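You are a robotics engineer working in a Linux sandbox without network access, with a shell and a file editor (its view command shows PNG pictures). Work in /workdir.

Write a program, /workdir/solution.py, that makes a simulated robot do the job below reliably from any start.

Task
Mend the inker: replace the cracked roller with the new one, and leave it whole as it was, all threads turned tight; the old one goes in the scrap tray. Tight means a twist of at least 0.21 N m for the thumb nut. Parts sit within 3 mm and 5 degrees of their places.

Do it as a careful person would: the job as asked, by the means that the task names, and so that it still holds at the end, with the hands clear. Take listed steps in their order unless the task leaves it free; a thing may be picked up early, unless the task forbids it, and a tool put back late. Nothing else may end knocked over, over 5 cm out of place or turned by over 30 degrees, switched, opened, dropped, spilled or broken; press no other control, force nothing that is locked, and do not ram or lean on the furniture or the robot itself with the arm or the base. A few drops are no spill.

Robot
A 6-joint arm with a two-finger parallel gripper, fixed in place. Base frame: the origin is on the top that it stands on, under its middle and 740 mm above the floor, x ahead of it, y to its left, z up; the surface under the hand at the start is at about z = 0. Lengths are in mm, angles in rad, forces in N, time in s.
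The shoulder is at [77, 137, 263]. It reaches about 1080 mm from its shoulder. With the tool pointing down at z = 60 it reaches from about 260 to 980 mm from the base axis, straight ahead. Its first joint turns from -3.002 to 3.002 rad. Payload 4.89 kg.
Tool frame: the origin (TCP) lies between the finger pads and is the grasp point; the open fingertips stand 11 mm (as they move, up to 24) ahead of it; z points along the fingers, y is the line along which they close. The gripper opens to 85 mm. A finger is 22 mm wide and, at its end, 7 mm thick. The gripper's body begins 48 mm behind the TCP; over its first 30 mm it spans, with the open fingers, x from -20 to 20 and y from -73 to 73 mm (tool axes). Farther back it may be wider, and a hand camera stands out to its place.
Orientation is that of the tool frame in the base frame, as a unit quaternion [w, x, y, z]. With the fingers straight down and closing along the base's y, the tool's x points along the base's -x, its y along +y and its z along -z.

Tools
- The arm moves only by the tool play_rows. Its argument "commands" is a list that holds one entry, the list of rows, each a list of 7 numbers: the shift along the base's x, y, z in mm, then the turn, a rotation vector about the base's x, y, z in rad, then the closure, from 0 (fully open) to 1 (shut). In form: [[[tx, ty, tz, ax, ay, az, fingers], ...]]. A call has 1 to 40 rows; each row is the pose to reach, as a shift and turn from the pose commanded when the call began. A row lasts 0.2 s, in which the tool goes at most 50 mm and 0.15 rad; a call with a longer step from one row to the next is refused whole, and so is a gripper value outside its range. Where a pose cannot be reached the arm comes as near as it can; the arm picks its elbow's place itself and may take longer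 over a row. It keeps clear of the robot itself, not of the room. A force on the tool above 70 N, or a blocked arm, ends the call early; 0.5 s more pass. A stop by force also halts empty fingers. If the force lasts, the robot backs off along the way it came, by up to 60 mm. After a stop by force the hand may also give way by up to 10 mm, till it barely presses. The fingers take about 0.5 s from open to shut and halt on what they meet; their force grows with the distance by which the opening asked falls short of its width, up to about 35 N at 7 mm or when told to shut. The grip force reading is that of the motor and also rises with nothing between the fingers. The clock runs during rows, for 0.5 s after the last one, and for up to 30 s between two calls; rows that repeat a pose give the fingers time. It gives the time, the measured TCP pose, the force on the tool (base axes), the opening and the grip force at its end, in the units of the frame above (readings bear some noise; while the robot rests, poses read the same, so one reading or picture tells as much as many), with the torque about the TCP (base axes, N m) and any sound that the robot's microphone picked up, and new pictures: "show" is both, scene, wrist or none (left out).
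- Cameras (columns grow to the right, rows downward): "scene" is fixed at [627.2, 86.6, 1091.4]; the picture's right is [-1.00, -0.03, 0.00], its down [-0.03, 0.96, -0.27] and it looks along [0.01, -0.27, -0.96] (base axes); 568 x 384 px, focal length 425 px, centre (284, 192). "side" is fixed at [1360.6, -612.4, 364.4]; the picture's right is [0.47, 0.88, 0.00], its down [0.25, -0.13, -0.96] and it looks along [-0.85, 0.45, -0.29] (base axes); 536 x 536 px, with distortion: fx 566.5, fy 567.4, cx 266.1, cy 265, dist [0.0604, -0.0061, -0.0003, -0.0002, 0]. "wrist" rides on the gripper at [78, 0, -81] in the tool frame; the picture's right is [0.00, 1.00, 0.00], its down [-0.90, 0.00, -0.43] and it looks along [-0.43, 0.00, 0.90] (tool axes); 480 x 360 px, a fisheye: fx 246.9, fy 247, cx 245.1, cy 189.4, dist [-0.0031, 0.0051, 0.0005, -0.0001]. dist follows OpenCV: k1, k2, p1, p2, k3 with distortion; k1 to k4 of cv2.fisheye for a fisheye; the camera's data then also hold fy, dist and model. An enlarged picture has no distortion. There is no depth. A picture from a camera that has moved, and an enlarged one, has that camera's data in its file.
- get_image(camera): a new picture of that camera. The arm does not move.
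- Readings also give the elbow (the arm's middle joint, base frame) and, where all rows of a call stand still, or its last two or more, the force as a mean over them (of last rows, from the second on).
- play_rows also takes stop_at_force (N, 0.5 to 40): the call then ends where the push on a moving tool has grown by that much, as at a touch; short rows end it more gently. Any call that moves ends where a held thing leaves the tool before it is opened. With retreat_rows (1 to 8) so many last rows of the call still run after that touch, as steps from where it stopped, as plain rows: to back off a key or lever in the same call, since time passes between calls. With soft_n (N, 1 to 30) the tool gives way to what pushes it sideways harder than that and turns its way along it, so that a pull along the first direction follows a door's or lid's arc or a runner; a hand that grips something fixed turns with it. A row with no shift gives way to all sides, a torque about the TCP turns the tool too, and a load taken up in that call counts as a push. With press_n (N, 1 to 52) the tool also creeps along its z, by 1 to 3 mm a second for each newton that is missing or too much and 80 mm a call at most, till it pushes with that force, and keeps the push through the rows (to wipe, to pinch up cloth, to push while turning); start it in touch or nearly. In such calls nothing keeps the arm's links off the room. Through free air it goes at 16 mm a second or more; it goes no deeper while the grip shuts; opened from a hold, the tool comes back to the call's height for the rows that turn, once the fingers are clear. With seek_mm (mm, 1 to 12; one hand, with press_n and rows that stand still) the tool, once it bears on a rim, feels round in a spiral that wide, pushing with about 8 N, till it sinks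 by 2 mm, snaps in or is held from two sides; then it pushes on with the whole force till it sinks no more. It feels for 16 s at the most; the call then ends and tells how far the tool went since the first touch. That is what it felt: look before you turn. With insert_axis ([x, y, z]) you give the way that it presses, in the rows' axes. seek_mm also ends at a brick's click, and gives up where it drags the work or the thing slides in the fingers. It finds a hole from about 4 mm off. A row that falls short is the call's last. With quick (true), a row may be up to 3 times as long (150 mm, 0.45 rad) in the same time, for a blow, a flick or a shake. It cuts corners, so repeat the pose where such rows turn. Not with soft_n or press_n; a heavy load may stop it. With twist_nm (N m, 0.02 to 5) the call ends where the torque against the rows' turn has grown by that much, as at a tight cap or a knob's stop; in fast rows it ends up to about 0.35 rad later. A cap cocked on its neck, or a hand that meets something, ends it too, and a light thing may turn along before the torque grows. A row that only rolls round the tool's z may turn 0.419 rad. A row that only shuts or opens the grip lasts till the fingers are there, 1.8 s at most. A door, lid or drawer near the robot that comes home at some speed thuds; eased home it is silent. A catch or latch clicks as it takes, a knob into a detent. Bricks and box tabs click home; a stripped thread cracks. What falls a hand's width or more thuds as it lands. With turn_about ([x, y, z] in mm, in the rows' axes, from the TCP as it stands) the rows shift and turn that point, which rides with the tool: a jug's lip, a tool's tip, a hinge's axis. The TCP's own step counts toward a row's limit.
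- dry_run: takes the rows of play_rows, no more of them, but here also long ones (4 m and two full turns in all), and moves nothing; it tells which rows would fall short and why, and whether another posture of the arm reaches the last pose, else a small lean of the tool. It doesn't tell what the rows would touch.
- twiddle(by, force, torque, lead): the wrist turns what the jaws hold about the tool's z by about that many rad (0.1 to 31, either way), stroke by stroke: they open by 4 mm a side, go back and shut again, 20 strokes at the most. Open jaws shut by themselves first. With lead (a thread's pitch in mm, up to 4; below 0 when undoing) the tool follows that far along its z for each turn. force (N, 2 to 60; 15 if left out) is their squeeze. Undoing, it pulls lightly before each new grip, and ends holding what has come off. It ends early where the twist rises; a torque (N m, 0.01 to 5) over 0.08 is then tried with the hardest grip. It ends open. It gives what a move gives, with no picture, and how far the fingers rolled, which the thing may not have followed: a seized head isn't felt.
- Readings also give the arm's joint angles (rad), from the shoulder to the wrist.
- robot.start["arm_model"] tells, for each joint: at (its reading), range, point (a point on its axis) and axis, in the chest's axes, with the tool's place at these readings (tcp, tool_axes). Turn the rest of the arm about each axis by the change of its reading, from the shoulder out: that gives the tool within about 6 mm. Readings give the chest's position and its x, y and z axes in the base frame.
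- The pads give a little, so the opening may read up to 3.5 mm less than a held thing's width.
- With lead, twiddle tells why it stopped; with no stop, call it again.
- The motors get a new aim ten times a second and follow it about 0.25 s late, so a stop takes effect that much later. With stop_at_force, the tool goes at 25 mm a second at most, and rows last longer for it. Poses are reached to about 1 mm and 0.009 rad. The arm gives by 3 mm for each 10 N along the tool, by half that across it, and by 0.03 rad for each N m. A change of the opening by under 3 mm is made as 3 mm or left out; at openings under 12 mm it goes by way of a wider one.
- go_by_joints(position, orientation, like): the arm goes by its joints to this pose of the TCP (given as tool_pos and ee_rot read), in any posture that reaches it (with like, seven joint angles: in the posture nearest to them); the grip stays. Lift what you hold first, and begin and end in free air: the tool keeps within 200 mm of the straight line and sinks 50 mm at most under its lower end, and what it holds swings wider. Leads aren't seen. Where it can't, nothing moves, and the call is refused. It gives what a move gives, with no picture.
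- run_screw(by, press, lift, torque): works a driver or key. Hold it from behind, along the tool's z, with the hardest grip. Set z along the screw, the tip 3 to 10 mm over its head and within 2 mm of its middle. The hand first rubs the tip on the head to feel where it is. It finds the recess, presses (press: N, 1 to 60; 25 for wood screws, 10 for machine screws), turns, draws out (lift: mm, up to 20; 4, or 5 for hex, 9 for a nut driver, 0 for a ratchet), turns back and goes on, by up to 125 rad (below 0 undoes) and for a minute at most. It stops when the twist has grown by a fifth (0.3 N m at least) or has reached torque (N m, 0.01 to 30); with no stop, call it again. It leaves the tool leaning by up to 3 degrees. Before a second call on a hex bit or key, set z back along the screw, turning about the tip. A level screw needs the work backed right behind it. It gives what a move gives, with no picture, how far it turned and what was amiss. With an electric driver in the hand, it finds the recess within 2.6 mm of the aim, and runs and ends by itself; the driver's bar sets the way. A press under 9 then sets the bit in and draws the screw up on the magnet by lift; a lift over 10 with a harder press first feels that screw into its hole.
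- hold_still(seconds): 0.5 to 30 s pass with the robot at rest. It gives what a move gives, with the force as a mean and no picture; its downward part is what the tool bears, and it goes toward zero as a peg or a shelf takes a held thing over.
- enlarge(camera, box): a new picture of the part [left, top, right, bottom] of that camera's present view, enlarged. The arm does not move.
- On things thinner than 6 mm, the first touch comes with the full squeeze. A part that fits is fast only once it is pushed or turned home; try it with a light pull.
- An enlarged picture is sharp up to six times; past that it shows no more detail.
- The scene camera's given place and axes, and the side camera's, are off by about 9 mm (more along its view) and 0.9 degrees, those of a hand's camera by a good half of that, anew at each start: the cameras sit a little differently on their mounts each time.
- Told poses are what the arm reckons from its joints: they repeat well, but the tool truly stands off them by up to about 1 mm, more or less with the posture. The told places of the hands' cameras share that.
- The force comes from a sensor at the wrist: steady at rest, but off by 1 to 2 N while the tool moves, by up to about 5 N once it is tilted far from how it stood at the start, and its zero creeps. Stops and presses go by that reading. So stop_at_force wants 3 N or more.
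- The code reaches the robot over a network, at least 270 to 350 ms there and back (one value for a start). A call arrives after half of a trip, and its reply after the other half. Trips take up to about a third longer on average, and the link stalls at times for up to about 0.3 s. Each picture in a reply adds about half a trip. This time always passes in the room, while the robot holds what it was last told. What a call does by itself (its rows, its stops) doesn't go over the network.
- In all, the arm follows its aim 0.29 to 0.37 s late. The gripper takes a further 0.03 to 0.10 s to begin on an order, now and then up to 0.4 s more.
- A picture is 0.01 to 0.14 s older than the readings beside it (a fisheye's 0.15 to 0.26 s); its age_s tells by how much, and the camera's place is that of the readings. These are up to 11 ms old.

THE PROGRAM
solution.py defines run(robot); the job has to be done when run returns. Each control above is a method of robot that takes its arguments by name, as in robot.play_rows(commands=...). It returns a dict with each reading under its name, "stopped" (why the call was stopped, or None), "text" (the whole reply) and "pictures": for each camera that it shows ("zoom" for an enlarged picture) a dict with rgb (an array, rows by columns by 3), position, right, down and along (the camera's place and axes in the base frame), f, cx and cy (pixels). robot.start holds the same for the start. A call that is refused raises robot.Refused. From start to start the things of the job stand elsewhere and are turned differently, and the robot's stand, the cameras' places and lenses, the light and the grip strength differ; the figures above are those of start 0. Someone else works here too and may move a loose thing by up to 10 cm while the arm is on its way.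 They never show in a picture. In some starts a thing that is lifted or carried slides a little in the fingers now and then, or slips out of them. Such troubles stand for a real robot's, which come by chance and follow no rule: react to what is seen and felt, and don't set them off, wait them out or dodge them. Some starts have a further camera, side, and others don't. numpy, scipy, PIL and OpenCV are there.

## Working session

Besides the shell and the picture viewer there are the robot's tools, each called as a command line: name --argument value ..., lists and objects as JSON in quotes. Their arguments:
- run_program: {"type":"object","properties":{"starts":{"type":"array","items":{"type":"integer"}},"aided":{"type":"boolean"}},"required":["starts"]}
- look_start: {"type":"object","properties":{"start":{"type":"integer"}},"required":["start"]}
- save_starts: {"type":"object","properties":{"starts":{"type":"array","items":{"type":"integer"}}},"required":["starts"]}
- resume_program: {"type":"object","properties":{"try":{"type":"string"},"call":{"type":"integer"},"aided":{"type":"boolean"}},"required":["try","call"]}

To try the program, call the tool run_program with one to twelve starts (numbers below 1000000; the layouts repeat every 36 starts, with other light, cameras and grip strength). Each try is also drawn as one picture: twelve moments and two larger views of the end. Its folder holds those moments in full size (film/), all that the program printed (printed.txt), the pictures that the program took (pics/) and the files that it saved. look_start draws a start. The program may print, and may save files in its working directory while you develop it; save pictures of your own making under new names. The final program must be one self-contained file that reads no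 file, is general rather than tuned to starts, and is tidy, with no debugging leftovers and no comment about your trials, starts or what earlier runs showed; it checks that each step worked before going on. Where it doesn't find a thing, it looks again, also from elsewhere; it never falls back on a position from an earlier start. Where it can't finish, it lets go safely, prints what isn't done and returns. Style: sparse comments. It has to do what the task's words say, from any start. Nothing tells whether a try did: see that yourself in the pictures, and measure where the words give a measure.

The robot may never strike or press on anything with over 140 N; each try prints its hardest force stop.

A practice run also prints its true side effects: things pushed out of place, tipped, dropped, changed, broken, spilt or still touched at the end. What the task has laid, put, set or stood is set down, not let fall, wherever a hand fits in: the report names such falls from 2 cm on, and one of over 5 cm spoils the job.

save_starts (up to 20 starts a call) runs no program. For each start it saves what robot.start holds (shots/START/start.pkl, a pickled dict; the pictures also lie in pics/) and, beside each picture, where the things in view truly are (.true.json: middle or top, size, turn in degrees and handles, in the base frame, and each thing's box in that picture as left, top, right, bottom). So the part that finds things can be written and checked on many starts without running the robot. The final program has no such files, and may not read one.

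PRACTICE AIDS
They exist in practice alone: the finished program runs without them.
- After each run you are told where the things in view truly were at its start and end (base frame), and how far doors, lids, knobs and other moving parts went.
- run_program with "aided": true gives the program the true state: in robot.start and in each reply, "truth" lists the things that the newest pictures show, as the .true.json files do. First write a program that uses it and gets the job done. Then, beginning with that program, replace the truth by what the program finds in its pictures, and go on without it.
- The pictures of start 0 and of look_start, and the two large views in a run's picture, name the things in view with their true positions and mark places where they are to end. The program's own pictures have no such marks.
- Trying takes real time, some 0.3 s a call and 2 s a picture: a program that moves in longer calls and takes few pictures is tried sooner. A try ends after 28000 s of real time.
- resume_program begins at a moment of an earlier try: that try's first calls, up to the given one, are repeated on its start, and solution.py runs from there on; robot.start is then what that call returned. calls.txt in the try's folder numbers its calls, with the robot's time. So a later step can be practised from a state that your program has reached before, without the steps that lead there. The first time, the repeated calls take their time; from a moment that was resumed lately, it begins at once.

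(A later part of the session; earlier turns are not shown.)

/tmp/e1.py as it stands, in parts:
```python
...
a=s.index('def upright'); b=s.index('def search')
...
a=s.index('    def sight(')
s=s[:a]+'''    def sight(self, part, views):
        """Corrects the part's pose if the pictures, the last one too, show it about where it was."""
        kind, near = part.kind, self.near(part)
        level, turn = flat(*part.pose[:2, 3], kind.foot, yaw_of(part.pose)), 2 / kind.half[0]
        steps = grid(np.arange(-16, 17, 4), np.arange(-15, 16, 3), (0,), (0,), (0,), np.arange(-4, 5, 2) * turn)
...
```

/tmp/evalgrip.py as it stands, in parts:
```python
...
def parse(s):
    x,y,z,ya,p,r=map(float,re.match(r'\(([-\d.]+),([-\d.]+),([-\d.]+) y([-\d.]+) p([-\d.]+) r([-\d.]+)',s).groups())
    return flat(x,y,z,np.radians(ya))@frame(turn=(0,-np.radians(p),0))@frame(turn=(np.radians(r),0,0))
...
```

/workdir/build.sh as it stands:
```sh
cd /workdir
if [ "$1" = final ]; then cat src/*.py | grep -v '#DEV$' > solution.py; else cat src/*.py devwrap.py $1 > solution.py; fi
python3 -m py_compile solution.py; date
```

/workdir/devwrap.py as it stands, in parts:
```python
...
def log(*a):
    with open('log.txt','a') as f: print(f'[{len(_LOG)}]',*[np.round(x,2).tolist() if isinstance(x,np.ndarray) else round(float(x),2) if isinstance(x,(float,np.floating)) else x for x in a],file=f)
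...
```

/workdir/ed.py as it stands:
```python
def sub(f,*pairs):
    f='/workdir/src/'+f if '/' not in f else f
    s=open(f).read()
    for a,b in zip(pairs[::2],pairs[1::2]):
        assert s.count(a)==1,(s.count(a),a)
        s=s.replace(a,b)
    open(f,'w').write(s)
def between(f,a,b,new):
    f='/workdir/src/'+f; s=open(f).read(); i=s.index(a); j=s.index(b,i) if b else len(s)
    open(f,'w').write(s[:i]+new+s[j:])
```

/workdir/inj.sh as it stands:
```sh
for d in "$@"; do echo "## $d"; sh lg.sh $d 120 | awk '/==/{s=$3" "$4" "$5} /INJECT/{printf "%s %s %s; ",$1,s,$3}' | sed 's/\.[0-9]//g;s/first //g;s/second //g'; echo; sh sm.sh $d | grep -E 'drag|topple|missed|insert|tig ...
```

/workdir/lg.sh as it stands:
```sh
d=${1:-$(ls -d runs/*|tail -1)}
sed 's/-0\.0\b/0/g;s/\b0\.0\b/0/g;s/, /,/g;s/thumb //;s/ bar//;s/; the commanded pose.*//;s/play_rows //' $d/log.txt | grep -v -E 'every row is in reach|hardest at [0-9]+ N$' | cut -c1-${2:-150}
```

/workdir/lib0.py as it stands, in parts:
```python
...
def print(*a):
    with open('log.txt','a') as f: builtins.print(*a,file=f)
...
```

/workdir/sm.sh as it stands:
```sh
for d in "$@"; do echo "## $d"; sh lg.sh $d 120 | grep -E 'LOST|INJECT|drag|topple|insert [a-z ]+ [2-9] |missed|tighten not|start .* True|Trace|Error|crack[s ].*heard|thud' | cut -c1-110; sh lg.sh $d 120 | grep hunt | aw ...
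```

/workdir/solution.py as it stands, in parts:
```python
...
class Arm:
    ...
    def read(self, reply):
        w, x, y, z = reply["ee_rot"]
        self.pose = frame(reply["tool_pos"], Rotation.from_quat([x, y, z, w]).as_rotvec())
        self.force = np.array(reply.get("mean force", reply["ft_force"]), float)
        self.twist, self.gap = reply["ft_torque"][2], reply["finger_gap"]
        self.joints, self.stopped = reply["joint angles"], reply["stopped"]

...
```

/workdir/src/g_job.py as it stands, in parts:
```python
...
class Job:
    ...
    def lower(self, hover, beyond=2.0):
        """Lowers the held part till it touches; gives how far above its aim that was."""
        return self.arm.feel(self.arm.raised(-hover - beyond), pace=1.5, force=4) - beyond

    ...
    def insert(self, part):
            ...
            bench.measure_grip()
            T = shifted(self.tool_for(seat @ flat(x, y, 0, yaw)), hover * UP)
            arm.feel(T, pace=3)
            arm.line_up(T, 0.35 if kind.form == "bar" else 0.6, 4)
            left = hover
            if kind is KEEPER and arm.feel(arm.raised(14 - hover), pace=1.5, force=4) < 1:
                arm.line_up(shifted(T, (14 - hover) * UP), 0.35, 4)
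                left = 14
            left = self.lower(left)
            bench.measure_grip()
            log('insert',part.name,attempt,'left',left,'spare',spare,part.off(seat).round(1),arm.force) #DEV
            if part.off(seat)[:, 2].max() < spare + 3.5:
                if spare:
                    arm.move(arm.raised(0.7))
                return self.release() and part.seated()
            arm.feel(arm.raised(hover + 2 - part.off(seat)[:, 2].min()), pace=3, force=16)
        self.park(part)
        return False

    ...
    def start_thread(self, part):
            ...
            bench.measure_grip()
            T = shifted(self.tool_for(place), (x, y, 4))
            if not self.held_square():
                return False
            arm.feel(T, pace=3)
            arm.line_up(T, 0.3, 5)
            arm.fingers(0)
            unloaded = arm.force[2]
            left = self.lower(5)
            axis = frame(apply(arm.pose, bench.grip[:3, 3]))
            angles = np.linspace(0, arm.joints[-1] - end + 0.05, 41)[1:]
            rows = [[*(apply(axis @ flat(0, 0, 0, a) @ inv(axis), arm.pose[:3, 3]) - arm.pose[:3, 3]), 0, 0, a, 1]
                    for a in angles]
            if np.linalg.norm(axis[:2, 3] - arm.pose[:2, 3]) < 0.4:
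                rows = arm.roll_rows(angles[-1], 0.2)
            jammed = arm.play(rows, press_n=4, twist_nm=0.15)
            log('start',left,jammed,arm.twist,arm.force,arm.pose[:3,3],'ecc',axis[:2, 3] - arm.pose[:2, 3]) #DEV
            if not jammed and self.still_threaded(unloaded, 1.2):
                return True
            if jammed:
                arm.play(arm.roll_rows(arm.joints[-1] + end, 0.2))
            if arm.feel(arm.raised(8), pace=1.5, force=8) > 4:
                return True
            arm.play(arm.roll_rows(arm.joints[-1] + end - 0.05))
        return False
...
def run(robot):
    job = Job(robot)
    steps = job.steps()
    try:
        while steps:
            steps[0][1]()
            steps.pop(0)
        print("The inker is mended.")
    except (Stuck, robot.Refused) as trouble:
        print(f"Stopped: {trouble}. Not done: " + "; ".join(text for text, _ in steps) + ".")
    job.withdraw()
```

```bash
cd /workdir && sh inj.sh runs/033*; grep -A60 '== new roller' runs/033_start1009/log.txt | grep -E 'INJECT|sight|hunt|plan|LOST' | head -40 | cut -c1-140; grep 'survey cradle' runs/033_start1010/log.txt
```

```text
## runs/033_start1008
[245] new roller insert (45,174,152; [272] new roller insert (-23,244,148; [290] new roller insert (-26,258,149; [308] new roller insert (-15,192,148; [333] new roller insert (-1,139,149; 
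## runs/033_start1009
[241] new roller insert (160,255,62; [257] new roller insert (150,232,150; [282] new roller insert (100,121,156; 
## runs/033_start1010
[254] new roller insert (120,298,149; [288] new roller insert (64,356,148; [312] new roller insert (122,324,150; [337] new roller insert (76,160,154; [362] new roller insert (94,161,149; 
[405] insert new roller 2 left 0.37 spare 0 [[-0.8,0.1,-0.6],[-0.8,0.1,0.9]] [-0.9,-0.2,-2.2]
[476] insert second keeper 2 left 21.31 spare 0 [[1.0,0.4,13.2],[0.8,0.6,10.1]] [1.1,-0.1,-0.5]
[490] insert second keeper 3 left 12.89 spare 0 [[-0.8,-0.2,12.6],[-0.2,-0.8,12.8]] [1.0,0.8,-1.2]
[503] insert second keeper 4 left -0.76 spare 0 [[-0.4,0.2,-1.1],[-0.4,0.2,-0.2]] [0.4,-0.1,-0.3]
## runs/033_start1011
[244] new roller insert (72,183,154; [260] new roller insert (88,176,149; [276] new roller insert (37,25,149; [308] new roller insert (95,215,208; [350] new roller insert (-43,157,154; 
## runs/033_start1017
[271] new roller insert (57,163,150; [297] new roller insert (123,278,159; [322] new roller insert (73,209,149; [338] new roller insert (74,226,149; [354] new roller insert (79,203,149; 
[468] drag (404.6,23.6,41.5 y-135.0 p0.0 r0.0 FLIP) [-11.46,27.72,0] 9.18
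## runs/033_start1019
[243] new roller insert (30,241,156; [269] new roller insert (55,269,155; [294] new roller insert (44,212,154; [319] new roller insert (44,260,132; [335] new roller insert (37,260,132; 
[232] sight new roller 1.63 (477.4,173.7,22.1 y-179.5 p1.2 r-0.0) ERR [-0.6, -0.3, -3.9] t6
[233] plan new roller (0.0,0.0,14.0 y0.0 p0.0 r0.0 FLIP) 52.0
[236] sight new roller 1.54 (477.1,173.7,23.2 y-179.6 p2.1 r-0.0) ERR [-0.9, -0.3, -2.8] t6
[241] INJECT (160.0,255.2,62.2 y135.5 p1.9 r0.0 FLIP)
[241] LOST new roller (477.7,173.6,62.2 y-179.5 p1.9 r0.0 FLIP)
[246] sight new roller 1.6 (477.9,178.8,22.8 y-179.5 p1.7 r0.0) ERR [-0.1, 0.8, -3.2] t16
[247] plan new roller (0.0,0.0,14.0 y0.0 p0.0 r0.0 FLIP) 52.0
[250] sight new roller 1.56 (477.8,178.8,23.0 y-179.6 p2.1 r0.0) ERR [-0.2, 0.8, -3.0] t16
[257] INJECT (150.7,232.1,150.0 y131.6 p-0.3 r0.1 FLIP)
[257] LOST new roller (487.5,150.7,150.0 y176.6 p-0.3 r0.1 FLIP)
[262] sight new roller 0.0 (487.3,150.2,26.6 y175.9 p2.3 r0.0) ERR [8.3, -75.8, 1.6] t165
[268] hunt new roller 1.74 (478.9,227.4,24.1 y3.8 p-5.2 r0.4) ERR [-0.1, 1.4, -0.9] t165
[268] hunt new roller 1.74 (478.9,227.4,24.1 y3.8 p-5.2 r-0.1) ERR [-0.1, 1.4, -0.9] t165
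[268] hunt new roller 1.74 (478.9,227.4,24.1 y3.8 p-5.2 r-0.1) ERR [-0.1, 1.4, -0.9] t165
[271] sight new roller 1.76 (479.2,227.0,24.0 y-176.1 p4.3 r-0.0) ERR [0.2, 1.0, -1.0] t165
[272] plan new roller (0.0,0.0,14.0 y0.0 p0.0 r0.0 FLIP) 52.0
[275] sight new roller 1.78 (479.2,226.9,24.3 y-176.1 p4.5 r0.0) ERR [0.2, 0.9, -0.7] t165
[282] INJECT (100.3,121.1,156.0 y110.6 p1.9 r0.2 FLIP)
[282] LOST new roller (530.2,36.5,156.0 y155.5 p1.9 r0.2 FLIP)
[287] sight new roller 0.0 (531.9,38.6,47.6 y154.9 p10.5 r0.1) ERR [-255.1, -341.4, 768.6] t6
[293] hunt new roller 0.21 (342.8,-127.4,56.2 y15.6 p34.3 r-2.8) ERR [-444.2, -507.4, 777.2] t6
[293] hunt new roller 0.15 (332.7,-127.7,50.8 y15.4 p34.5 r-2.7) ERR [-454.3, -507.7, 771.8] t6
[15] survey cradle 0.56 (233.2,123.7,4.0 y117.7 p0.0 r0.0)
[141] survey cradle 0.56 (233.1,123.3,4.0 y117.7 p0.0 r0.0)
[211] survey cradle 0.56 (233.1,123.5,4.0 y117.7 p0.0 r0.0)
[229] survey cradle 0.56 (233.3,123.0,4.0 y117.8 p0.0 r0.0)
[261] survey cradle 0.53 (229.1,111.3,4.0 y115.1 p0.0 r0.0)
[319] survey cradle 0.61 (228.2,108.2,4.0 y115.2 p0.0 r-0.0)
[344] survey cradle 0.72 (228.6,108.6,4.0 y115.5 p0.0 r0.0)
[369] survey cradle 0.71 (228.6,108.5,4.0 y115.6 p0.0 r0.0)
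[520] survey cradle 0.71 (228.7,108.5,4.0 y115.5 p0.0 r0.0)
[713] survey cradle 0.71 (228.7,108.8,4.0 y115.5 p0.0 r0.0)
```

```bash
cd /workdir && sh build.sh
```

```text
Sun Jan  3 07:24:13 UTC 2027
```

run_program --starts '[1020,1021,1022,1023,1024,1025,1026,1027,1028,1029,1030,1031]' --aided true

```text
start 1020: the program ran to its end; ended at 1045 s after 513 calls; force stops 0; side effects: none; picture: runs/034_start1020/film.png
truly, at the start (base frame, mm): damper roller middle [559.0, -176.0, 42.0], turned 135.0 degrees; new roller middle [372.0, 78.0, 24.0], turned 40.0 degrees; copper rider middle [580.0, -156.0, 60.0], turned 135.0 degrees; keeper bar middle [648.0, -223.0, 78.0], turned 135.0 degrees; keeper bar middle [512.0, -88.0, 78.0], turned 135.0 degrees; finger guard middle [626.0, -109.0, 86.0], turned 135.0 degrees; thumb nut middle [694.0, -177.0, 95.0], turned 135.0 degrees; thumb nut middle [559.0, -41.0, 95.0], turned 135.0 degrees; cracked roller middle [600.0, -135.0, 42.0], turned 135.0 degrees; scrap tray inside top [764.0, -410.0, 4.0], turned 135.0 degrees; inker leaflet middle [403.0, -375.0, 133.0], turned 134.0 degrees
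truly, at the end (base frame, mm): damper roller middle [559.0, -176.0, 42.0], turned 135.0 degrees; new roller middle [600.0, -135.0, 42.0], turned 135.0 degrees; copper rider middle [580.0, -156.0, 60.0], turned 135.0 degrees; keeper bar middle [648.0, -224.0, 78.0], turned 135.0 degrees; keeper bar middle [512.0, -88.0, 78.0], turned 135.0 degrees; finger guard middle [627.0, -108.0, 86.0], turned 135.0 degrees; thumb nut middle [694.0, -177.0, 95.0], turned -61.0 degrees; thumb nut middle [559.0, -41.0, 95.0], turned -95.0 degrees; cracked roller middle [766.0, -412.0, 23.0], turned 135.0 degrees; scrap tray inside top [764.0, -410.0, 4.0], turned 135.0 degrees; scrap tray middle [764.0, -410.0, 15.0], turned 135.0 degrees; chemical bottle middle [693.0, -750.0, 107.0], turned 125.0 degrees; inker leaflet middle [403.0, -375.0, 133.0], turned 134.0 degrees
The inker is mended.

start 1021: the program ran to its end; ended at 1052 s after 506 calls; force stops 0; side effects: none; picture: runs/034_start1021/film.png
truly, at the start (base frame, mm): damper roller middle [559.0, -176.0, 42.0], turned 135.0 degrees; new roller middle [634.0, 11.0, 19.0], turned -3.0 degrees; copper rider middle [580.0, -156.0, 60.0], turned 135.0 degrees; keeper bar middle [648.0, -223.0, 78.0], turned 135.0 degrees; keeper bar middle [512.0, -88.0, 78.0], turned 135.0 degrees; finger guard middle [626.0, -109.0, 86.0], turned 135.0 degrees; thumb nut middle [694.0, -177.0, 95.0], turned 135.0 degrees; thumb nut middle [559.0, -41.0, 95.0], turned 135.0 degrees; cracked roller middle [600.0, -135.0, 42.0], turned 135.0 degrees; scrap tray inside top [764.0, -410.0, 4.0], turned 135.0 degrees; inker leaflet middle [380.0, -330.0, 133.0], turned 144.0 degrees
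truly, at the end (base frame, mm): damper roller middle [559.0, -176.0, 42.0], turned 135.0 degrees; new roller middle [601.0, -135.0, 42.0], turned -45.0 degrees; copper rider middle [580.0, -156.0, 60.0], turned 135.0 degrees; keeper bar middle [647.0, -224.0, 78.0], turned 135.0 degrees; keeper bar middle [512.0, -88.0, 78.0], turned 135.0 degrees; finger guard middle [627.0, -109.0, 86.0], turned 135.0 degrees; thumb nut middle [694.0, -177.0, 95.0], turned -32.0 degrees; thumb nut middle [559.0, -41.0, 95.0], turned -42.0 degrees; cracked roller middle [767.0, -410.0, 23.0], turned 135.0 degrees; scrap tray inside top [764.0, -410.0, 4.0], turned 135.0 degrees; scrap tray middle [764.0, -410.0, 15.0], turned 135.0 degrees; chemical bottle middle [693.0, -750.0, 107.0], turned 125.0 degrees; inker leaflet middle [380.0, -330.0, 133.0], turned 144.0 degrees
The inker is mended.

start 1022: the program ran to its end; ended at 1067 s after 518 calls; force stops 0; side effects: none; picture: runs/034_start1022/film.png
truly, at the start (base frame, mm): damper roller middle [321.0, -370.0, 42.0], turned 90.0 degrees; new roller middle [283.0, -58.0, 27.0], turned 5.0 degrees; copper rider middle [350.0, -370.0, 60.0], turned 90.0 degrees; keeper bar middle [350.0, -466.0, 78.0], turned 90.0 degrees; keeper bar middle [350.0, -274.0, 78.0], turned 90.0 degrees; finger guard middle [416.0, -370.0, 86.0], turned 90.0 degrees; thumb nut middle [416.0, -466.0, 95.0], turned 90.0 degrees; thumb nut middle [416.0, -274.0, 95.0], turned 90.0 degrees; cracked roller middle [379.0, -370.0, 42.0], turned 90.0 degrees; scrap tray inside top [300.0, -680.0, 4.0], turned 90.0 degrees
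truly, at the end (base frame, mm): damper roller middle [321.0, -370.0, 42.0], turned 90.0 degrees; new roller middle [379.0, -370.0, 42.0], turned 90.0 degrees; copper rider middle [350.0, -370.0, 60.0], turned 90.0 degrees; keeper bar middle [349.0, -466.0, 78.0], turned 90.0 degrees; keeper bar middle [350.0, -274.0, 78.0], turned 90.0 degrees; finger guard middle [417.0, -369.0, 86.0], turned 90.0 degrees; thumb nut middle [416.0, -466.0, 95.0], turned -97.0 degrees; thumb nut middle [416.0, -274.0, 95.0], turned -118.0 degrees; cracked roller middle [301.0, -678.0, 23.0], turned 90.0 degrees; scrap tray inside top [300.0, -680.0, 4.0], turned 90.0 degrees; scrap tray middle [300.0, -680.0, 15.0], turned 90.0 degrees; chemical bottle middle [10.0, -870.0, 107.0], turned 80.0 degrees; inker leaflet middle [80.0, -376.0, 133.0], turned 75.0 degrees
The inker is mended.

start 1023: the program ran to its end; ended at 1201 s after 592 calls; force stops 0; side effects: none; picture: runs/034_start1023/film.png
truly, at the start (base frame, mm): damper roller middle [559.0, -176.0, 42.0], turned 135.0 degrees; new roller middle [377.0, 91.0, 27.0], turned 51.0 degrees; copper rider middle [580.0, -156.0, 60.0], turned 135.0 degrees; keeper bar middle [648.0, -223.0, 78.0], turned 135.0 degrees; keeper bar middle [512.0, -88.0, 78.0], turned 135.0 degrees; finger guard middle [626.0, -109.0, 86.0], turned 135.0 degrees; thumb nut middle [694.0, -177.0, 95.0], turned 135.0 degrees; thumb nut middle [559.0, -41.0, 95.0], turned 135.0 degrees; cracked roller middle [600.0, -135.0, 42.0], turned 135.0 degrees; scrap tray inside top [764.0, -410.0, 4.0], turned 135.0 degrees; roller cradle middle [351.0, 114.0, 19.0], turned 120.0 degrees
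truly, at the end (base frame, mm): damper roller middle [559.0, -176.0, 42.0], turned 135.0 degrees; new roller middle [600.0, -135.0, 42.0], turned 135.0 degrees; copper rider middle [580.0, -156.0, 60.0], turned 135.0 degrees; keeper bar middle [647.0, -224.0, 78.0], turned 135.0 degrees; keeper bar middle [512.0, -88.0, 78.0], turned 135.0 degrees; finger guard middle [626.0, -109.0, 86.0], turned 135.0 degrees; thumb nut middle [694.0, -177.0, 95.0], turned -73.0 degrees; thumb nut middle [559.0, -41.0, 95.0], turned -65.0 degrees; cracked roller middle [763.0, -409.0, 23.0], turned 135.0 degrees; scrap tray inside top [764.0, -410.0, 4.0], turned 135.0 degrees; scrap tray middle [764.0, -410.0, 15.0], turned 135.0 degrees; chemical bottle middle [693.0, -750.0, 107.0], turned 125.0 degrees
The inker is mended.

start 1024: the program ran to its end; ended at 1061 s after 501 calls; force stops 0; side effects: none; picture: runs/034_start1024/film.png
truly, at the start (base frame, mm): damper roller middle [489.0, -105.0, 42.0], turned 135.0 degrees; new roller middle [399.0, 140.0, 19.0], turned -138.0 degrees; copper rider middle [509.0, -85.0, 60.0], turned 135.0 degrees; keeper bar middle [577.0, -153.0, 78.0], turned 135.0 degrees; keeper bar middle [441.0, -17.0, 78.0], turned 135.0 degrees; finger guard middle [556.0, -38.0, 86.0], turned 135.0 degrees; thumb nut middle [624.0, -106.0, 95.0], turned 135.0 degrees; thumb nut middle [488.0, 30.0, 95.0], turned 135.0 degrees; cracked roller middle [530.0, -64.0, 42.0], turned 135.0 degrees; scrap tray inside top [693.0, -339.0, 4.0], turned 135.0 degrees
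truly, at the end (base frame, mm): damper roller middle [489.0, -105.0, 42.0], turned 135.0 degrees; new roller middle [530.0, -64.0, 42.0], turned -45.0 degrees; copper rider middle [509.0, -85.0, 60.0], turned 135.0 degrees; keeper bar middle [577.0, -152.0, 78.0], turned 135.0 degrees; keeper bar middle [441.0, -17.0, 78.0], turned 135.0 degrees; finger guard middle [555.0, -38.0, 86.0], turned 135.0 degrees; thumb nut middle [624.0, -106.0, 95.0], turned -68.0 degrees; thumb nut middle [488.0, 30.0, 95.0], turned -50.0 degrees; cracked roller middle [695.0, -339.0, 23.0], turned 135.0 degrees; scrap tray inside top [693.0, -339.0, 4.0], turned 135.0 degrees; scrap tray middle [693.0, -339.0, 15.0], turned 135.0 degrees; chemical bottle middle [622.0, -679.0, 107.0], turned 125.0 degrees; inker leaflet middle [296.0, -295.0, 133.0], turned 140.0 degrees
The inker is mended.

start 1025: the program ran to its end; ended at 1085 s after 510 calls; force stops 0; side effects: none; picture: runs/034_start1025/film.png
truly, at the start (base frame, mm): damper roller middle [321.0, -520.0, 42.0], turned 90.0 degrees; new roller middle [467.0, -416.0, 19.0], turned -91.0 degrees; copper rider middle [350.0, -520.0, 60.0], turned 90.0 degrees; keeper bar middle [350.0, -616.0, 78.0], turned 90.0 degrees; keeper bar middle [350.0, -424.0, 78.0], turned 90.0 degrees; finger guard middle [416.0, -520.0, 86.0], turned 90.0 degrees; thumb nut middle [416.0, -616.0, 95.0], turned 90.0 degrees; thumb nut middle [416.0, -424.0, 95.0], turned 90.0 degrees; cracked roller middle [379.0, -520.0, 42.0], turned 90.0 degrees; scrap tray inside top [300.0, -830.0, 4.0], turned 90.0 degrees; inker leaflet middle [96.0, -553.0, 133.0], turned 85.0 degrees
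truly, at the end (base frame, mm): damper roller middle [322.0, -520.0, 42.0], turned 90.0 degrees; new roller middle [379.0, -519.0, 42.0], turned -90.0 degrees; copper rider middle [350.0, -520.0, 60.0], turned 90.0 degrees; keeper bar middle [350.0, -616.0, 78.0], turned 90.0 degrees; keeper bar middle [350.0, -424.0, 78.0], turned 90.0 degrees; finger guard middle [416.0, -520.0, 86.0], turned 90.0 degrees; thumb nut middle [416.0, -616.0, 95.0], turned -114.0 degrees; thumb nut middle [416.0, -424.0, 95.0], turned -112.0 degrees; cracked roller middle [300.0, -832.0, 23.0], turned 90.0 degrees; scrap tray inside top [300.0, -830.0, 4.0], turned 90.0 degrees; scrap tray middle [300.0, -830.0, 15.0], turned 90.0 degrees; chemical bottle middle [10.0, -1020.0, 107.0], turned 80.0 degrees; inker leaflet middle [96.0, -553.0, 133.0], turned 85.0 degrees
The inker is mended.

start 1026: the program ran to its end; ended at 1099 s after 518 calls; force stops 0; side effects: none; picture: runs/034_start1026/film.png
truly, at the start (base frame, mm): damper roller middle [489.0, -105.0, 42.0], turned 135.0 degrees; new roller middle [350.0, 139.0, 27.0], turned 30.0 degrees; copper rider middle [509.0, -85.0, 60.0], turned 135.0 degrees; keeper bar middle [577.0, -153.0, 78.0], turned 135.0 degrees; keeper bar middle [441.0, -17.0, 78.0], turned 135.0 degrees; finger guard middle [556.0, -38.0, 86.0], turned 135.0 degrees; thumb nut middle [624.0, -106.0, 95.0], turned 135.0 degrees; thumb nut middle [488.0, 30.0, 95.0], turned 135.0 degrees; cracked roller middle [530.0, -64.0, 42.0], turned 135.0 degrees; scrap tray inside top [693.0, -339.0, 4.0], turned 135.0 degrees; roller cradle middle [290.0, 134.0, 19.0], turned 135.0 degrees; inker leaflet middle [319.0, -275.0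, 133.0], turned 135.0 degrees
truly, at the end (base frame, mm): damper roller middle [488.0, -106.0, 42.0], turned 135.0 degrees; new roller middle [530.0, -64.0, 42.0], turned 135.0 degrees; copper rider middle [509.0, -85.0, 60.0], turned 135.0 degrees; keeper bar middle [577.0, -153.0, 78.0], turned 135.0 degrees; keeper bar middle [441.0, -17.0, 78.0], turned 135.0 degrees; finger guard middle [555.0, -38.0, 86.0], turned 135.0 degrees; thumb nut middle [624.0, -106.0, 95.0], turned -71.0 degrees; thumb nut middle [488.0, 30.0, 95.0], turned -48.0 degrees; cracked roller middle [693.0, -340.0, 23.0], turned 135.0 degrees; scrap tray inside top [693.0, -340.0, 4.0], turned 135.0 degrees; scrap tray middle [693.0, -340.0, 15.0], turned 135.0 degrees; chemical bottle middle [622.0, -679.0, 107.0], turned 125.0 degrees; inker leaflet middle [319.0, -275.0, 133.0], turned 135.0 degrees
The inker is mended.

start 1027: the program ran to its end; ended at 1095 s after 510 calls; force stops 0; side effects: none; picture: runs/034_start1027/film.png
truly, at the start (base frame, mm): damper roller middle [489.0, -247.0, 42.0], turned 135.0 degrees; new roller middle [361.0, 36.0, 24.0], turned -146.0 degrees; copper rider middle [509.0, -226.0, 60.0], turned 135.0 degrees; keeper bar middle [577.0, -294.0, 78.0], turned 135.0 degrees; keeper bar middle [441.0, -158.0, 78.0], turned 135.0 degrees; finger guard middle [556.0, -180.0, 86.0], turned 135.0 degrees; thumb nut middle [624.0, -247.0, 95.0], turned 135.0 degrees; thumb nut middle [488.0, -112.0, 95.0], turned 135.0 degrees; cracked roller middle [530.0, -206.0, 42.0], turned 135.0 degrees; scrap tray inside top [693.0, -481.0, 4.0], turned 135.0 degrees; roller cradle middle [261.0, 3.0, 19.0], turned 119.0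 degrees
truly, at the end (base frame, mm): damper roller middle [489.0, -247.0, 42.0], turned 135.0 degrees; new roller middle [530.0, -206.0, 42.0], turned -45.0 degrees; copper rider middle [509.0, -227.0, 61.0], turned 135.0 degrees; keeper bar middle [577.0, -295.0, 78.0], turned 135.0 degrees; keeper bar middle [441.0, -159.0, 78.0], turned 135.0 degrees; finger guard middle [556.0, -180.0, 86.0], turned 135.0 degrees; thumb nut middle [624.0, -247.0, 95.0], turned -72.0 degrees; thumb nut middle [488.0, -112.0, 95.0], turned -68.0 degrees; cracked roller middle [695.0, -481.0, 23.0], turned 135.0 degrees; scrap tray inside top [693.0, -481.0, 4.0], turned 135.0 degrees; scrap tray middle [693.0, -481.0, 15.0], turned 135.0 degrees; inker leaflet middle [364.0, -483.0, 133.0], turned 138.0 degrees; chemical bottle middle [622.0, -820.0, 107.0], turned 125.0 degrees
The inker is mended.

start 1028: the program ran to its end; ended at 1118 s after 527 calls; force stops 0; side effects: none; picture: runs/034_start1028/film.png
truly, at the start (base frame, mm): damper roller middle [321.0, -520.0, 42.0], turned 90.0 degrees; new roller middle [478.0, -296.0, 19.0], turned -77.0 degrees; copper rider middle [350.0, -520.0, 60.0], turned 90.0 degrees; keeper bar middle [350.0, -616.0, 78.0], turned 90.0 degrees; keeper bar middle [350.0, -424.0, 78.0], turned 90.0 degrees; finger guard middle [416.0, -520.0, 86.0], turned 90.0 degrees; thumb nut middle [416.0, -616.0, 95.0], turned 90.0 degrees; thumb nut middle [416.0, -424.0, 95.0], turned 90.0 degrees; cracked roller middle [379.0, -520.0, 42.0], turned 90.0 degrees; scrap tray inside top [300.0, -830.0, 4.0], turned 90.0 degrees; inker leaflet middle [92.0, -447.0, 133.0], turned 105.0 degrees; roller cradle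 middle [350.0, -210.0, 19.0], turned 90.0 degrees
truly, at the end (base frame, mm): damper roller middle [321.0, -520.0, 42.0], turned 90.0 degrees; new roller middle [379.0, -519.0, 42.0], turned -90.0 degrees; copper rider middle [350.0, -520.0, 60.0], turned 90.0 degrees; keeper bar middle [350.0, -616.0, 78.0], turned 90.0 degrees; keeper bar middle [349.0, -424.0, 78.0], turned 90.0 degrees; finger guard middle [416.0, -519.0, 86.0], turned 90.0 degrees; thumb nut middle [416.0, -616.0, 95.0], turned -119.0 degrees; thumb nut middle [416.0, -424.0, 95.0], turned -113.0 degrees; cracked roller middle [301.0, -830.0, 23.0], turned 90.0 degrees; scrap tray inside top [300.0, -830.0, 4.0], turned 90.0 degrees; scrap tray middle [300.0, -830.0, 15.0], turned 90.0 degrees; chemical bottle middle [10.0, -1020.0, 107.0], turned 80.0 degrees
The inker is mended.

start 1029: the program ran to its end; ended at 1058 s after 514 calls; force stops 0; side effects: none; picture: runs/034_start1029/film.png
truly, at the start (base frame, mm): damper roller middle [559.0, -176.0, 42.0], turned 135.0 degrees; new roller middle [504.0, 197.0, 23.0], turned -84.0 degrees; copper rider middle [580.0, -156.0, 60.0], turned 135.0 degrees; keeper bar middle [648.0, -223.0, 78.0], turned 135.0 degrees; keeper bar middle [512.0, -88.0, 78.0], turned 135.0 degrees; finger guard middle [626.0, -109.0, 86.0], turned 135.0 degrees; thumb nut middle [694.0, -177.0, 95.0], turned 135.0 degrees; thumb nut middle [559.0, -41.0, 95.0], turned 135.0 degrees; cracked roller middle [600.0, -135.0, 42.0], turned 135.0 degrees; scrap tray inside top [764.0, -410.0, 4.0], turned 135.0 degrees; inker leaflet middle [428.0, -394.0, 133.0], turned 136.0 degrees
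truly, at the end (base frame, mm): damper roller middle [559.0, -176.0, 42.0], turned 135.0 degrees; new roller middle [601.0, -136.0, 42.0], turned -45.0 degrees; copper rider middle [580.0, -156.0, 60.0], turned 135.0 degrees; keeper bar middle [648.0, -223.0, 78.0], turned 135.0 degrees; keeper bar middle [512.0, -87.0, 78.0], turned 135.0 degrees; finger guard middle [626.0, -109.0, 86.0], turned 135.0 degrees; thumb nut middle [694.0, -177.0, 95.0], turned -91.0 degrees; thumb nut middle [559.0, -41.0, 95.0], turned -94.0 degrees; cracked roller middle [766.0, -411.0, 23.0], turned 135.0 degrees; scrap tray inside top [764.0, -410.0, 4.0], turned 135.0 degrees; scrap tray middle [764.0, -410.0, 15.0], turned 135.0 degrees; inker leaflet middle [428.0, -394.0, 133.0], turned 136.0 degrees; chemical bottle middle [693.0, -750.0, 107.0], turned 125.0 degrees
The inker is mended.

start 1030: the program ran to its end; ended at 1127 s after 550 calls; force stops 0; side effects: none; picture: runs/034_start1030/film.png
truly, at the start (base frame, mm): damper roller middle [453.0, -70.0, 42.0], turned 135.0 degrees; new roller middle [455.0, 220.0, 19.0], turned 91.0 degrees; copper rider middle [474.0, -50.0, 60.0], turned 135.0 degrees; keeper bar middle [542.0, -117.0, 78.0], turned 135.0 degrees; keeper bar middle [406.0, 18.0, 78.0], turned 135.0 degrees; finger guard middle [520.0, -3.0, 86.0], turned 135.0 degrees; thumb nut middle [588.0, -71.0, 95.0], turned 135.0 degrees; thumb nut middle [453.0, 65.0, 95.0], turned 135.0 degrees; cracked roller middle [494.0, -29.0, 42.0], turned 135.0 degrees; scrap tray inside top [658.0, -304.0, 4.0], turned 135.0 degrees; inker leaflet middle [363.0, -256.0, 133.0], turned 134.0 degrees; chemical bottle middle [587.0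, -643.0, 107.0], turned 125.0 degrees; scrap tray middle [658.0, -304.0, 15.0], turned 135.0 degrees
truly, at the end (base frame, mm): damper roller middle [453.0, -70.0, 42.0], turned 135.0 degrees; new roller middle [495.0, -29.0, 42.0], turned 135.0 degrees; copper rider middle [474.0, -50.0, 60.0], turned 135.0 degrees; keeper bar middle [542.0, -117.0, 78.0], turned 135.0 degrees; keeper bar middle [406.0, 19.0, 78.0], turned 135.0 degrees; finger guard middle [521.0, -3.0, 86.0], turned 135.0 degrees; thumb nut middle [588.0, -71.0, 95.0], turned -88.0 degrees; thumb nut middle [453.0, 65.0, 95.0], turned -61.0 degrees; cracked roller middle [660.0, -304.0, 23.0], turned 135.0 degrees; scrap tray inside top [658.0, -304.0, 4.0], turned 135.0 degrees; scrap tray middle [658.0, -304.0, 15.0], turned 135.0 degrees; inker leaflet middle [363.0, -256.0, 133.0], turned 134.0 degrees; chemical bottle middle [587.0, -643.0, 107.0], turned 125.0 degrees
The inker is mended.

start 1031: the program ran to its end; ended at 1090 s after 529 calls; force stops 0; side effects: none; picture: runs/034_start1031/film.png
truly, at the start (base frame, mm): damper roller middle [271.0, -520.0, 42.0], turned 90.0 degrees; new roller middle [406.0, -319.0, 27.0], turned 10.0 degrees; copper rider middle [300.0, -520.0, 60.0], turned 90.0 degrees; keeper bar middle [300.0, -616.0, 78.0], turned 90.0 degrees; keeper bar middle [300.0, -424.0, 78.0], turned 90.0 degrees; finger guard middle [366.0, -520.0, 86.0], turned 90.0 degrees; thumb nut middle [366.0, -616.0, 95.0], turned 90.0 degrees; thumb nut middle [366.0, -424.0, 95.0], turned 90.0 degrees; cracked roller middle [329.0, -520.0, 42.0], turned 90.0 degrees; scrap tray inside top [250.0, -830.0, 4.0], turned 90.0 degrees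; inker leaflet middle [3.0, -643.0, 133.0], turned 80.0 degrees; chemical bottle middle [-40.0, -1020.0, 107.0], turned 80.0 degrees
truly, at the end (base frame, mm): damper roller middle [271.0, -520.0, 42.0], turned 90.0 degrees; new roller middle [329.0, -520.0, 42.0], turned 90.0 degrees; copper rider middle [300.0, -520.0, 60.0], turned 90.0 degrees; keeper bar middle [300.0, -616.0, 78.0], turned 90.0 degrees; keeper bar middle [300.0, -424.0, 78.0], turned 90.0 degrees; finger guard middle [366.0, -520.0, 86.0], turned 90.0 degrees; thumb nut middle [366.0, -616.0, 95.0], turned 71.0 degrees; thumb nut middle [366.0, -424.0, 95.0], turned -115.0 degrees; cracked roller middle [252.0, -832.0, 23.0], turned 90.0 degrees; scrap tray inside top [250.0, -830.0, 4.0], turned 90.0 degrees; scrap tray middle [250.0, -830.0, 15.0], turned 90.0 degrees; inker leaflet middle [3.0, -643.0, 133.0], turned 80.0 degrees; chemical bottle middle [-40.0, -1020.0, 107.0], turned 80.0 degrees
The inker is mended.
```

```bash
cd /workdir && sh sm.sh runs/034*; python3 - <<'E'
import glob,re,numpy as np
for d in sorted(glob.glob('/workdir/runs/034*')):
    o=[]
    for l in open(d+'/log.txt'):
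        if 'tighten' in l:
            t=eval(l[l.index('[',2):l.rindex(']')+1]); o.append((len(t),round(float(np.mean(t[-4:])),2),max(t)))
    print(d[-4:],o)
E
```

```text
## runs/034_start1020
## runs/034_start1021
## runs/034_start1022
## runs/034_start1023
[405] insert finger guard 2 left 5.68 spare 0 [[-0.4,0.4,6.3],[-0.9,-0.1,5.5]] [0,-0.6,-0.1]
[415] insert finger guard 3 left 4.75 spare 0 [[1.1,0.2,4.8],[0.5,-0.4,5.2]] [-0.2,0.2,-1.0]
[422] insert finger guard 4 left 5.49 spare 0 [[-0.4,-0.2,6.1],[-0.4,-0.2,5.7]] [0.7,-0.3,-0.1]
[427] insert finger guard 5 left -0.5 spare 0 [[0.6,0.3,-0.2],[0.5,0.3,-0.1]] [0.4,-0.3,0.8]
[272] hunt copper rider 1.71 (951.9,-296.0,14.4 y135.0 p0.7 r0.0) ERR [0.9,-1.0,-0.6] t5
## runs/034_start1024
## runs/034_start1025
## runs/034_start1026
[269] hunt copper rider 1.81 (779.7,-74.0,12.6 y92.2 p0.4 r0.0) ERR [-0.3,0,-2.4] t0
## runs/034_start1027
## runs/034_start1028
[378] insert finger guard 2 left -2.0 spare 0 [[-0.3,0.2,-0.3],[0.6,0.2,-0.6]] [0.4,-1.8,0.6]
## runs/034_start1029
[361] insert finger guard 2 left -2.0 spare 0 [[-1.2,0.7,-0.1],[-0.8,1.0,-1.8]] [0.2,-0.4,3.1]
## runs/034_start1030
[150] LOST finger guard (520.6,-2.2,129.7 y134.8 p0.0 r-0.3 FLIP)
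[257] LOST new roller (486.1,28.7,150.9 y124.8 p0.3 r-0.2 FLIP)
[268] hunt new roller 1.76 (570.5,175.9,17.7 y129.5 p-0.7 r0.1) ERR [0.5,0.9,-1.3] t0
[379] hunt finger guard 1.8 (647.6,115.3,2.1 y110.8 p0.0 r0.2) ERR [0.6,1.3,-0.9] t0
## runs/034_start1031
[453] hunt first nut 0.98 (428.9,-672.4,7.9 y175.7 p54.4 r-6.0) ERR [-0.3,0,0] t0
1020 [(8, 0.36, 0.43), (6, 0.38, 0.46)]
1021 [(8, 0.39, 0.45), (13, 0.36, 0.44)]
1022 [(4, 0.45, 0.48), (7, 0.35, 0.4)]
1023 [(10, 0.35, 0.39), (10, 0.38, 0.47)]
1024 [(10, 0.37, 0.55), (13, 0.35, 0.45)]
1025 [(10, 0.34, 0.41), (9, 0.34, 0.44)]
1026 [(7, 0.34, 0.45), (16, 0.37, 0.41)]
1027 [(9, 0.36, 0.42), (10, 0.36, 0.38)]
1028 [(9, 0.38, 0.49), (11, 0.36, 0.4)]
1029 [(10, 0.36, 0.39), (4, 0.39, 0.48)]
1030 [(8, 0.37, 0.46), (10, 0.38, 0.44)]
1031 [(10, 0.36, 0.46), (8, 0.35, 0.46)]
```

```bash
cd /workdir && cat > /tmp/e.py <<'E'
from ed import *
sub('g_job.py',"            left = self.lower(left)\n","            self.lower(left)\n","'left',left,","",
"            left = self.lower(5)\n","            self.lower(5)\n","log('start',left,","log('start',",
"except (Stuck, robot.Refused) as trouble:","except Exception as trouble:")
E
PYTHONPATH=. python3 /tmp/e.py && sh build.sh final && python3 - <<'E'
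import ast,re,collections
src=open('/workdir/solution.py').read(); t=ast.parse(src)
words=collections.Counter(re.findall(r'[A-Za-z_]\w*',src))
for n in ast.walk(t):
    if isinstance(n,(ast.FunctionDef,ast.ClassDef)) and words[n.name]<2: print('unused def',n.name)
    if isinstance(n,ast.alias) and words[n.asname or n.name]<2: print('unused import',n.name)
    if isinstance(n,ast.Attribute) and isinstance(n.ctx,ast.Store) and not any(isinstance(m,ast.Attribute) and m.attr==n.attr and isinstance(m.ctx,ast.Load) for m in ast.walk(t)): print('unused attr',n.attr)
    if isinstance(n,ast.FunctionDef):
        st={m.id for m in ast.walk(n) if isinstance(m,ast.Name) and isinstance(m.ctx,ast.Store)}|{a.arg for a in n.args.args}
        ld={m.id for m in ast.walk(n) if isinstance(m,ast.Name) and isinstance(m.ctx,ast.Load)}
        if st-ld-{'_','self'}: print(n.name,st-ld-{'_','self'})
for n in t.body:
    if isinstance(n,ast.Assign):
        for m in ast.walk(n.targets[0]):
            if isinstance(m,ast.Name) and words[m.id]<2: print('unused const',m.id)
print([w for w in ('open','log','truth','pickle','print') if words[w]],words['print'])
E
grep -n 'open' solution.py; md5sum solution.py
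```

```text
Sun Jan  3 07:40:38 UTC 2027
unused def run
['open', 'print'] 2
230:    """How far the fingertips stand ahead of the TCP at this opening."""
636:    labels, _ = ndimage.label(ndimage.binary_opening(plain, iterations=2))
1057:        """Ways to take the part, best first: (tool pose in its frame, opening)."""
1187:        """Presses on a part that leaves the fingers no room, and slides it out into the open."""
3b463c0ffb509c45b29029b86e27f489  solution.py
```

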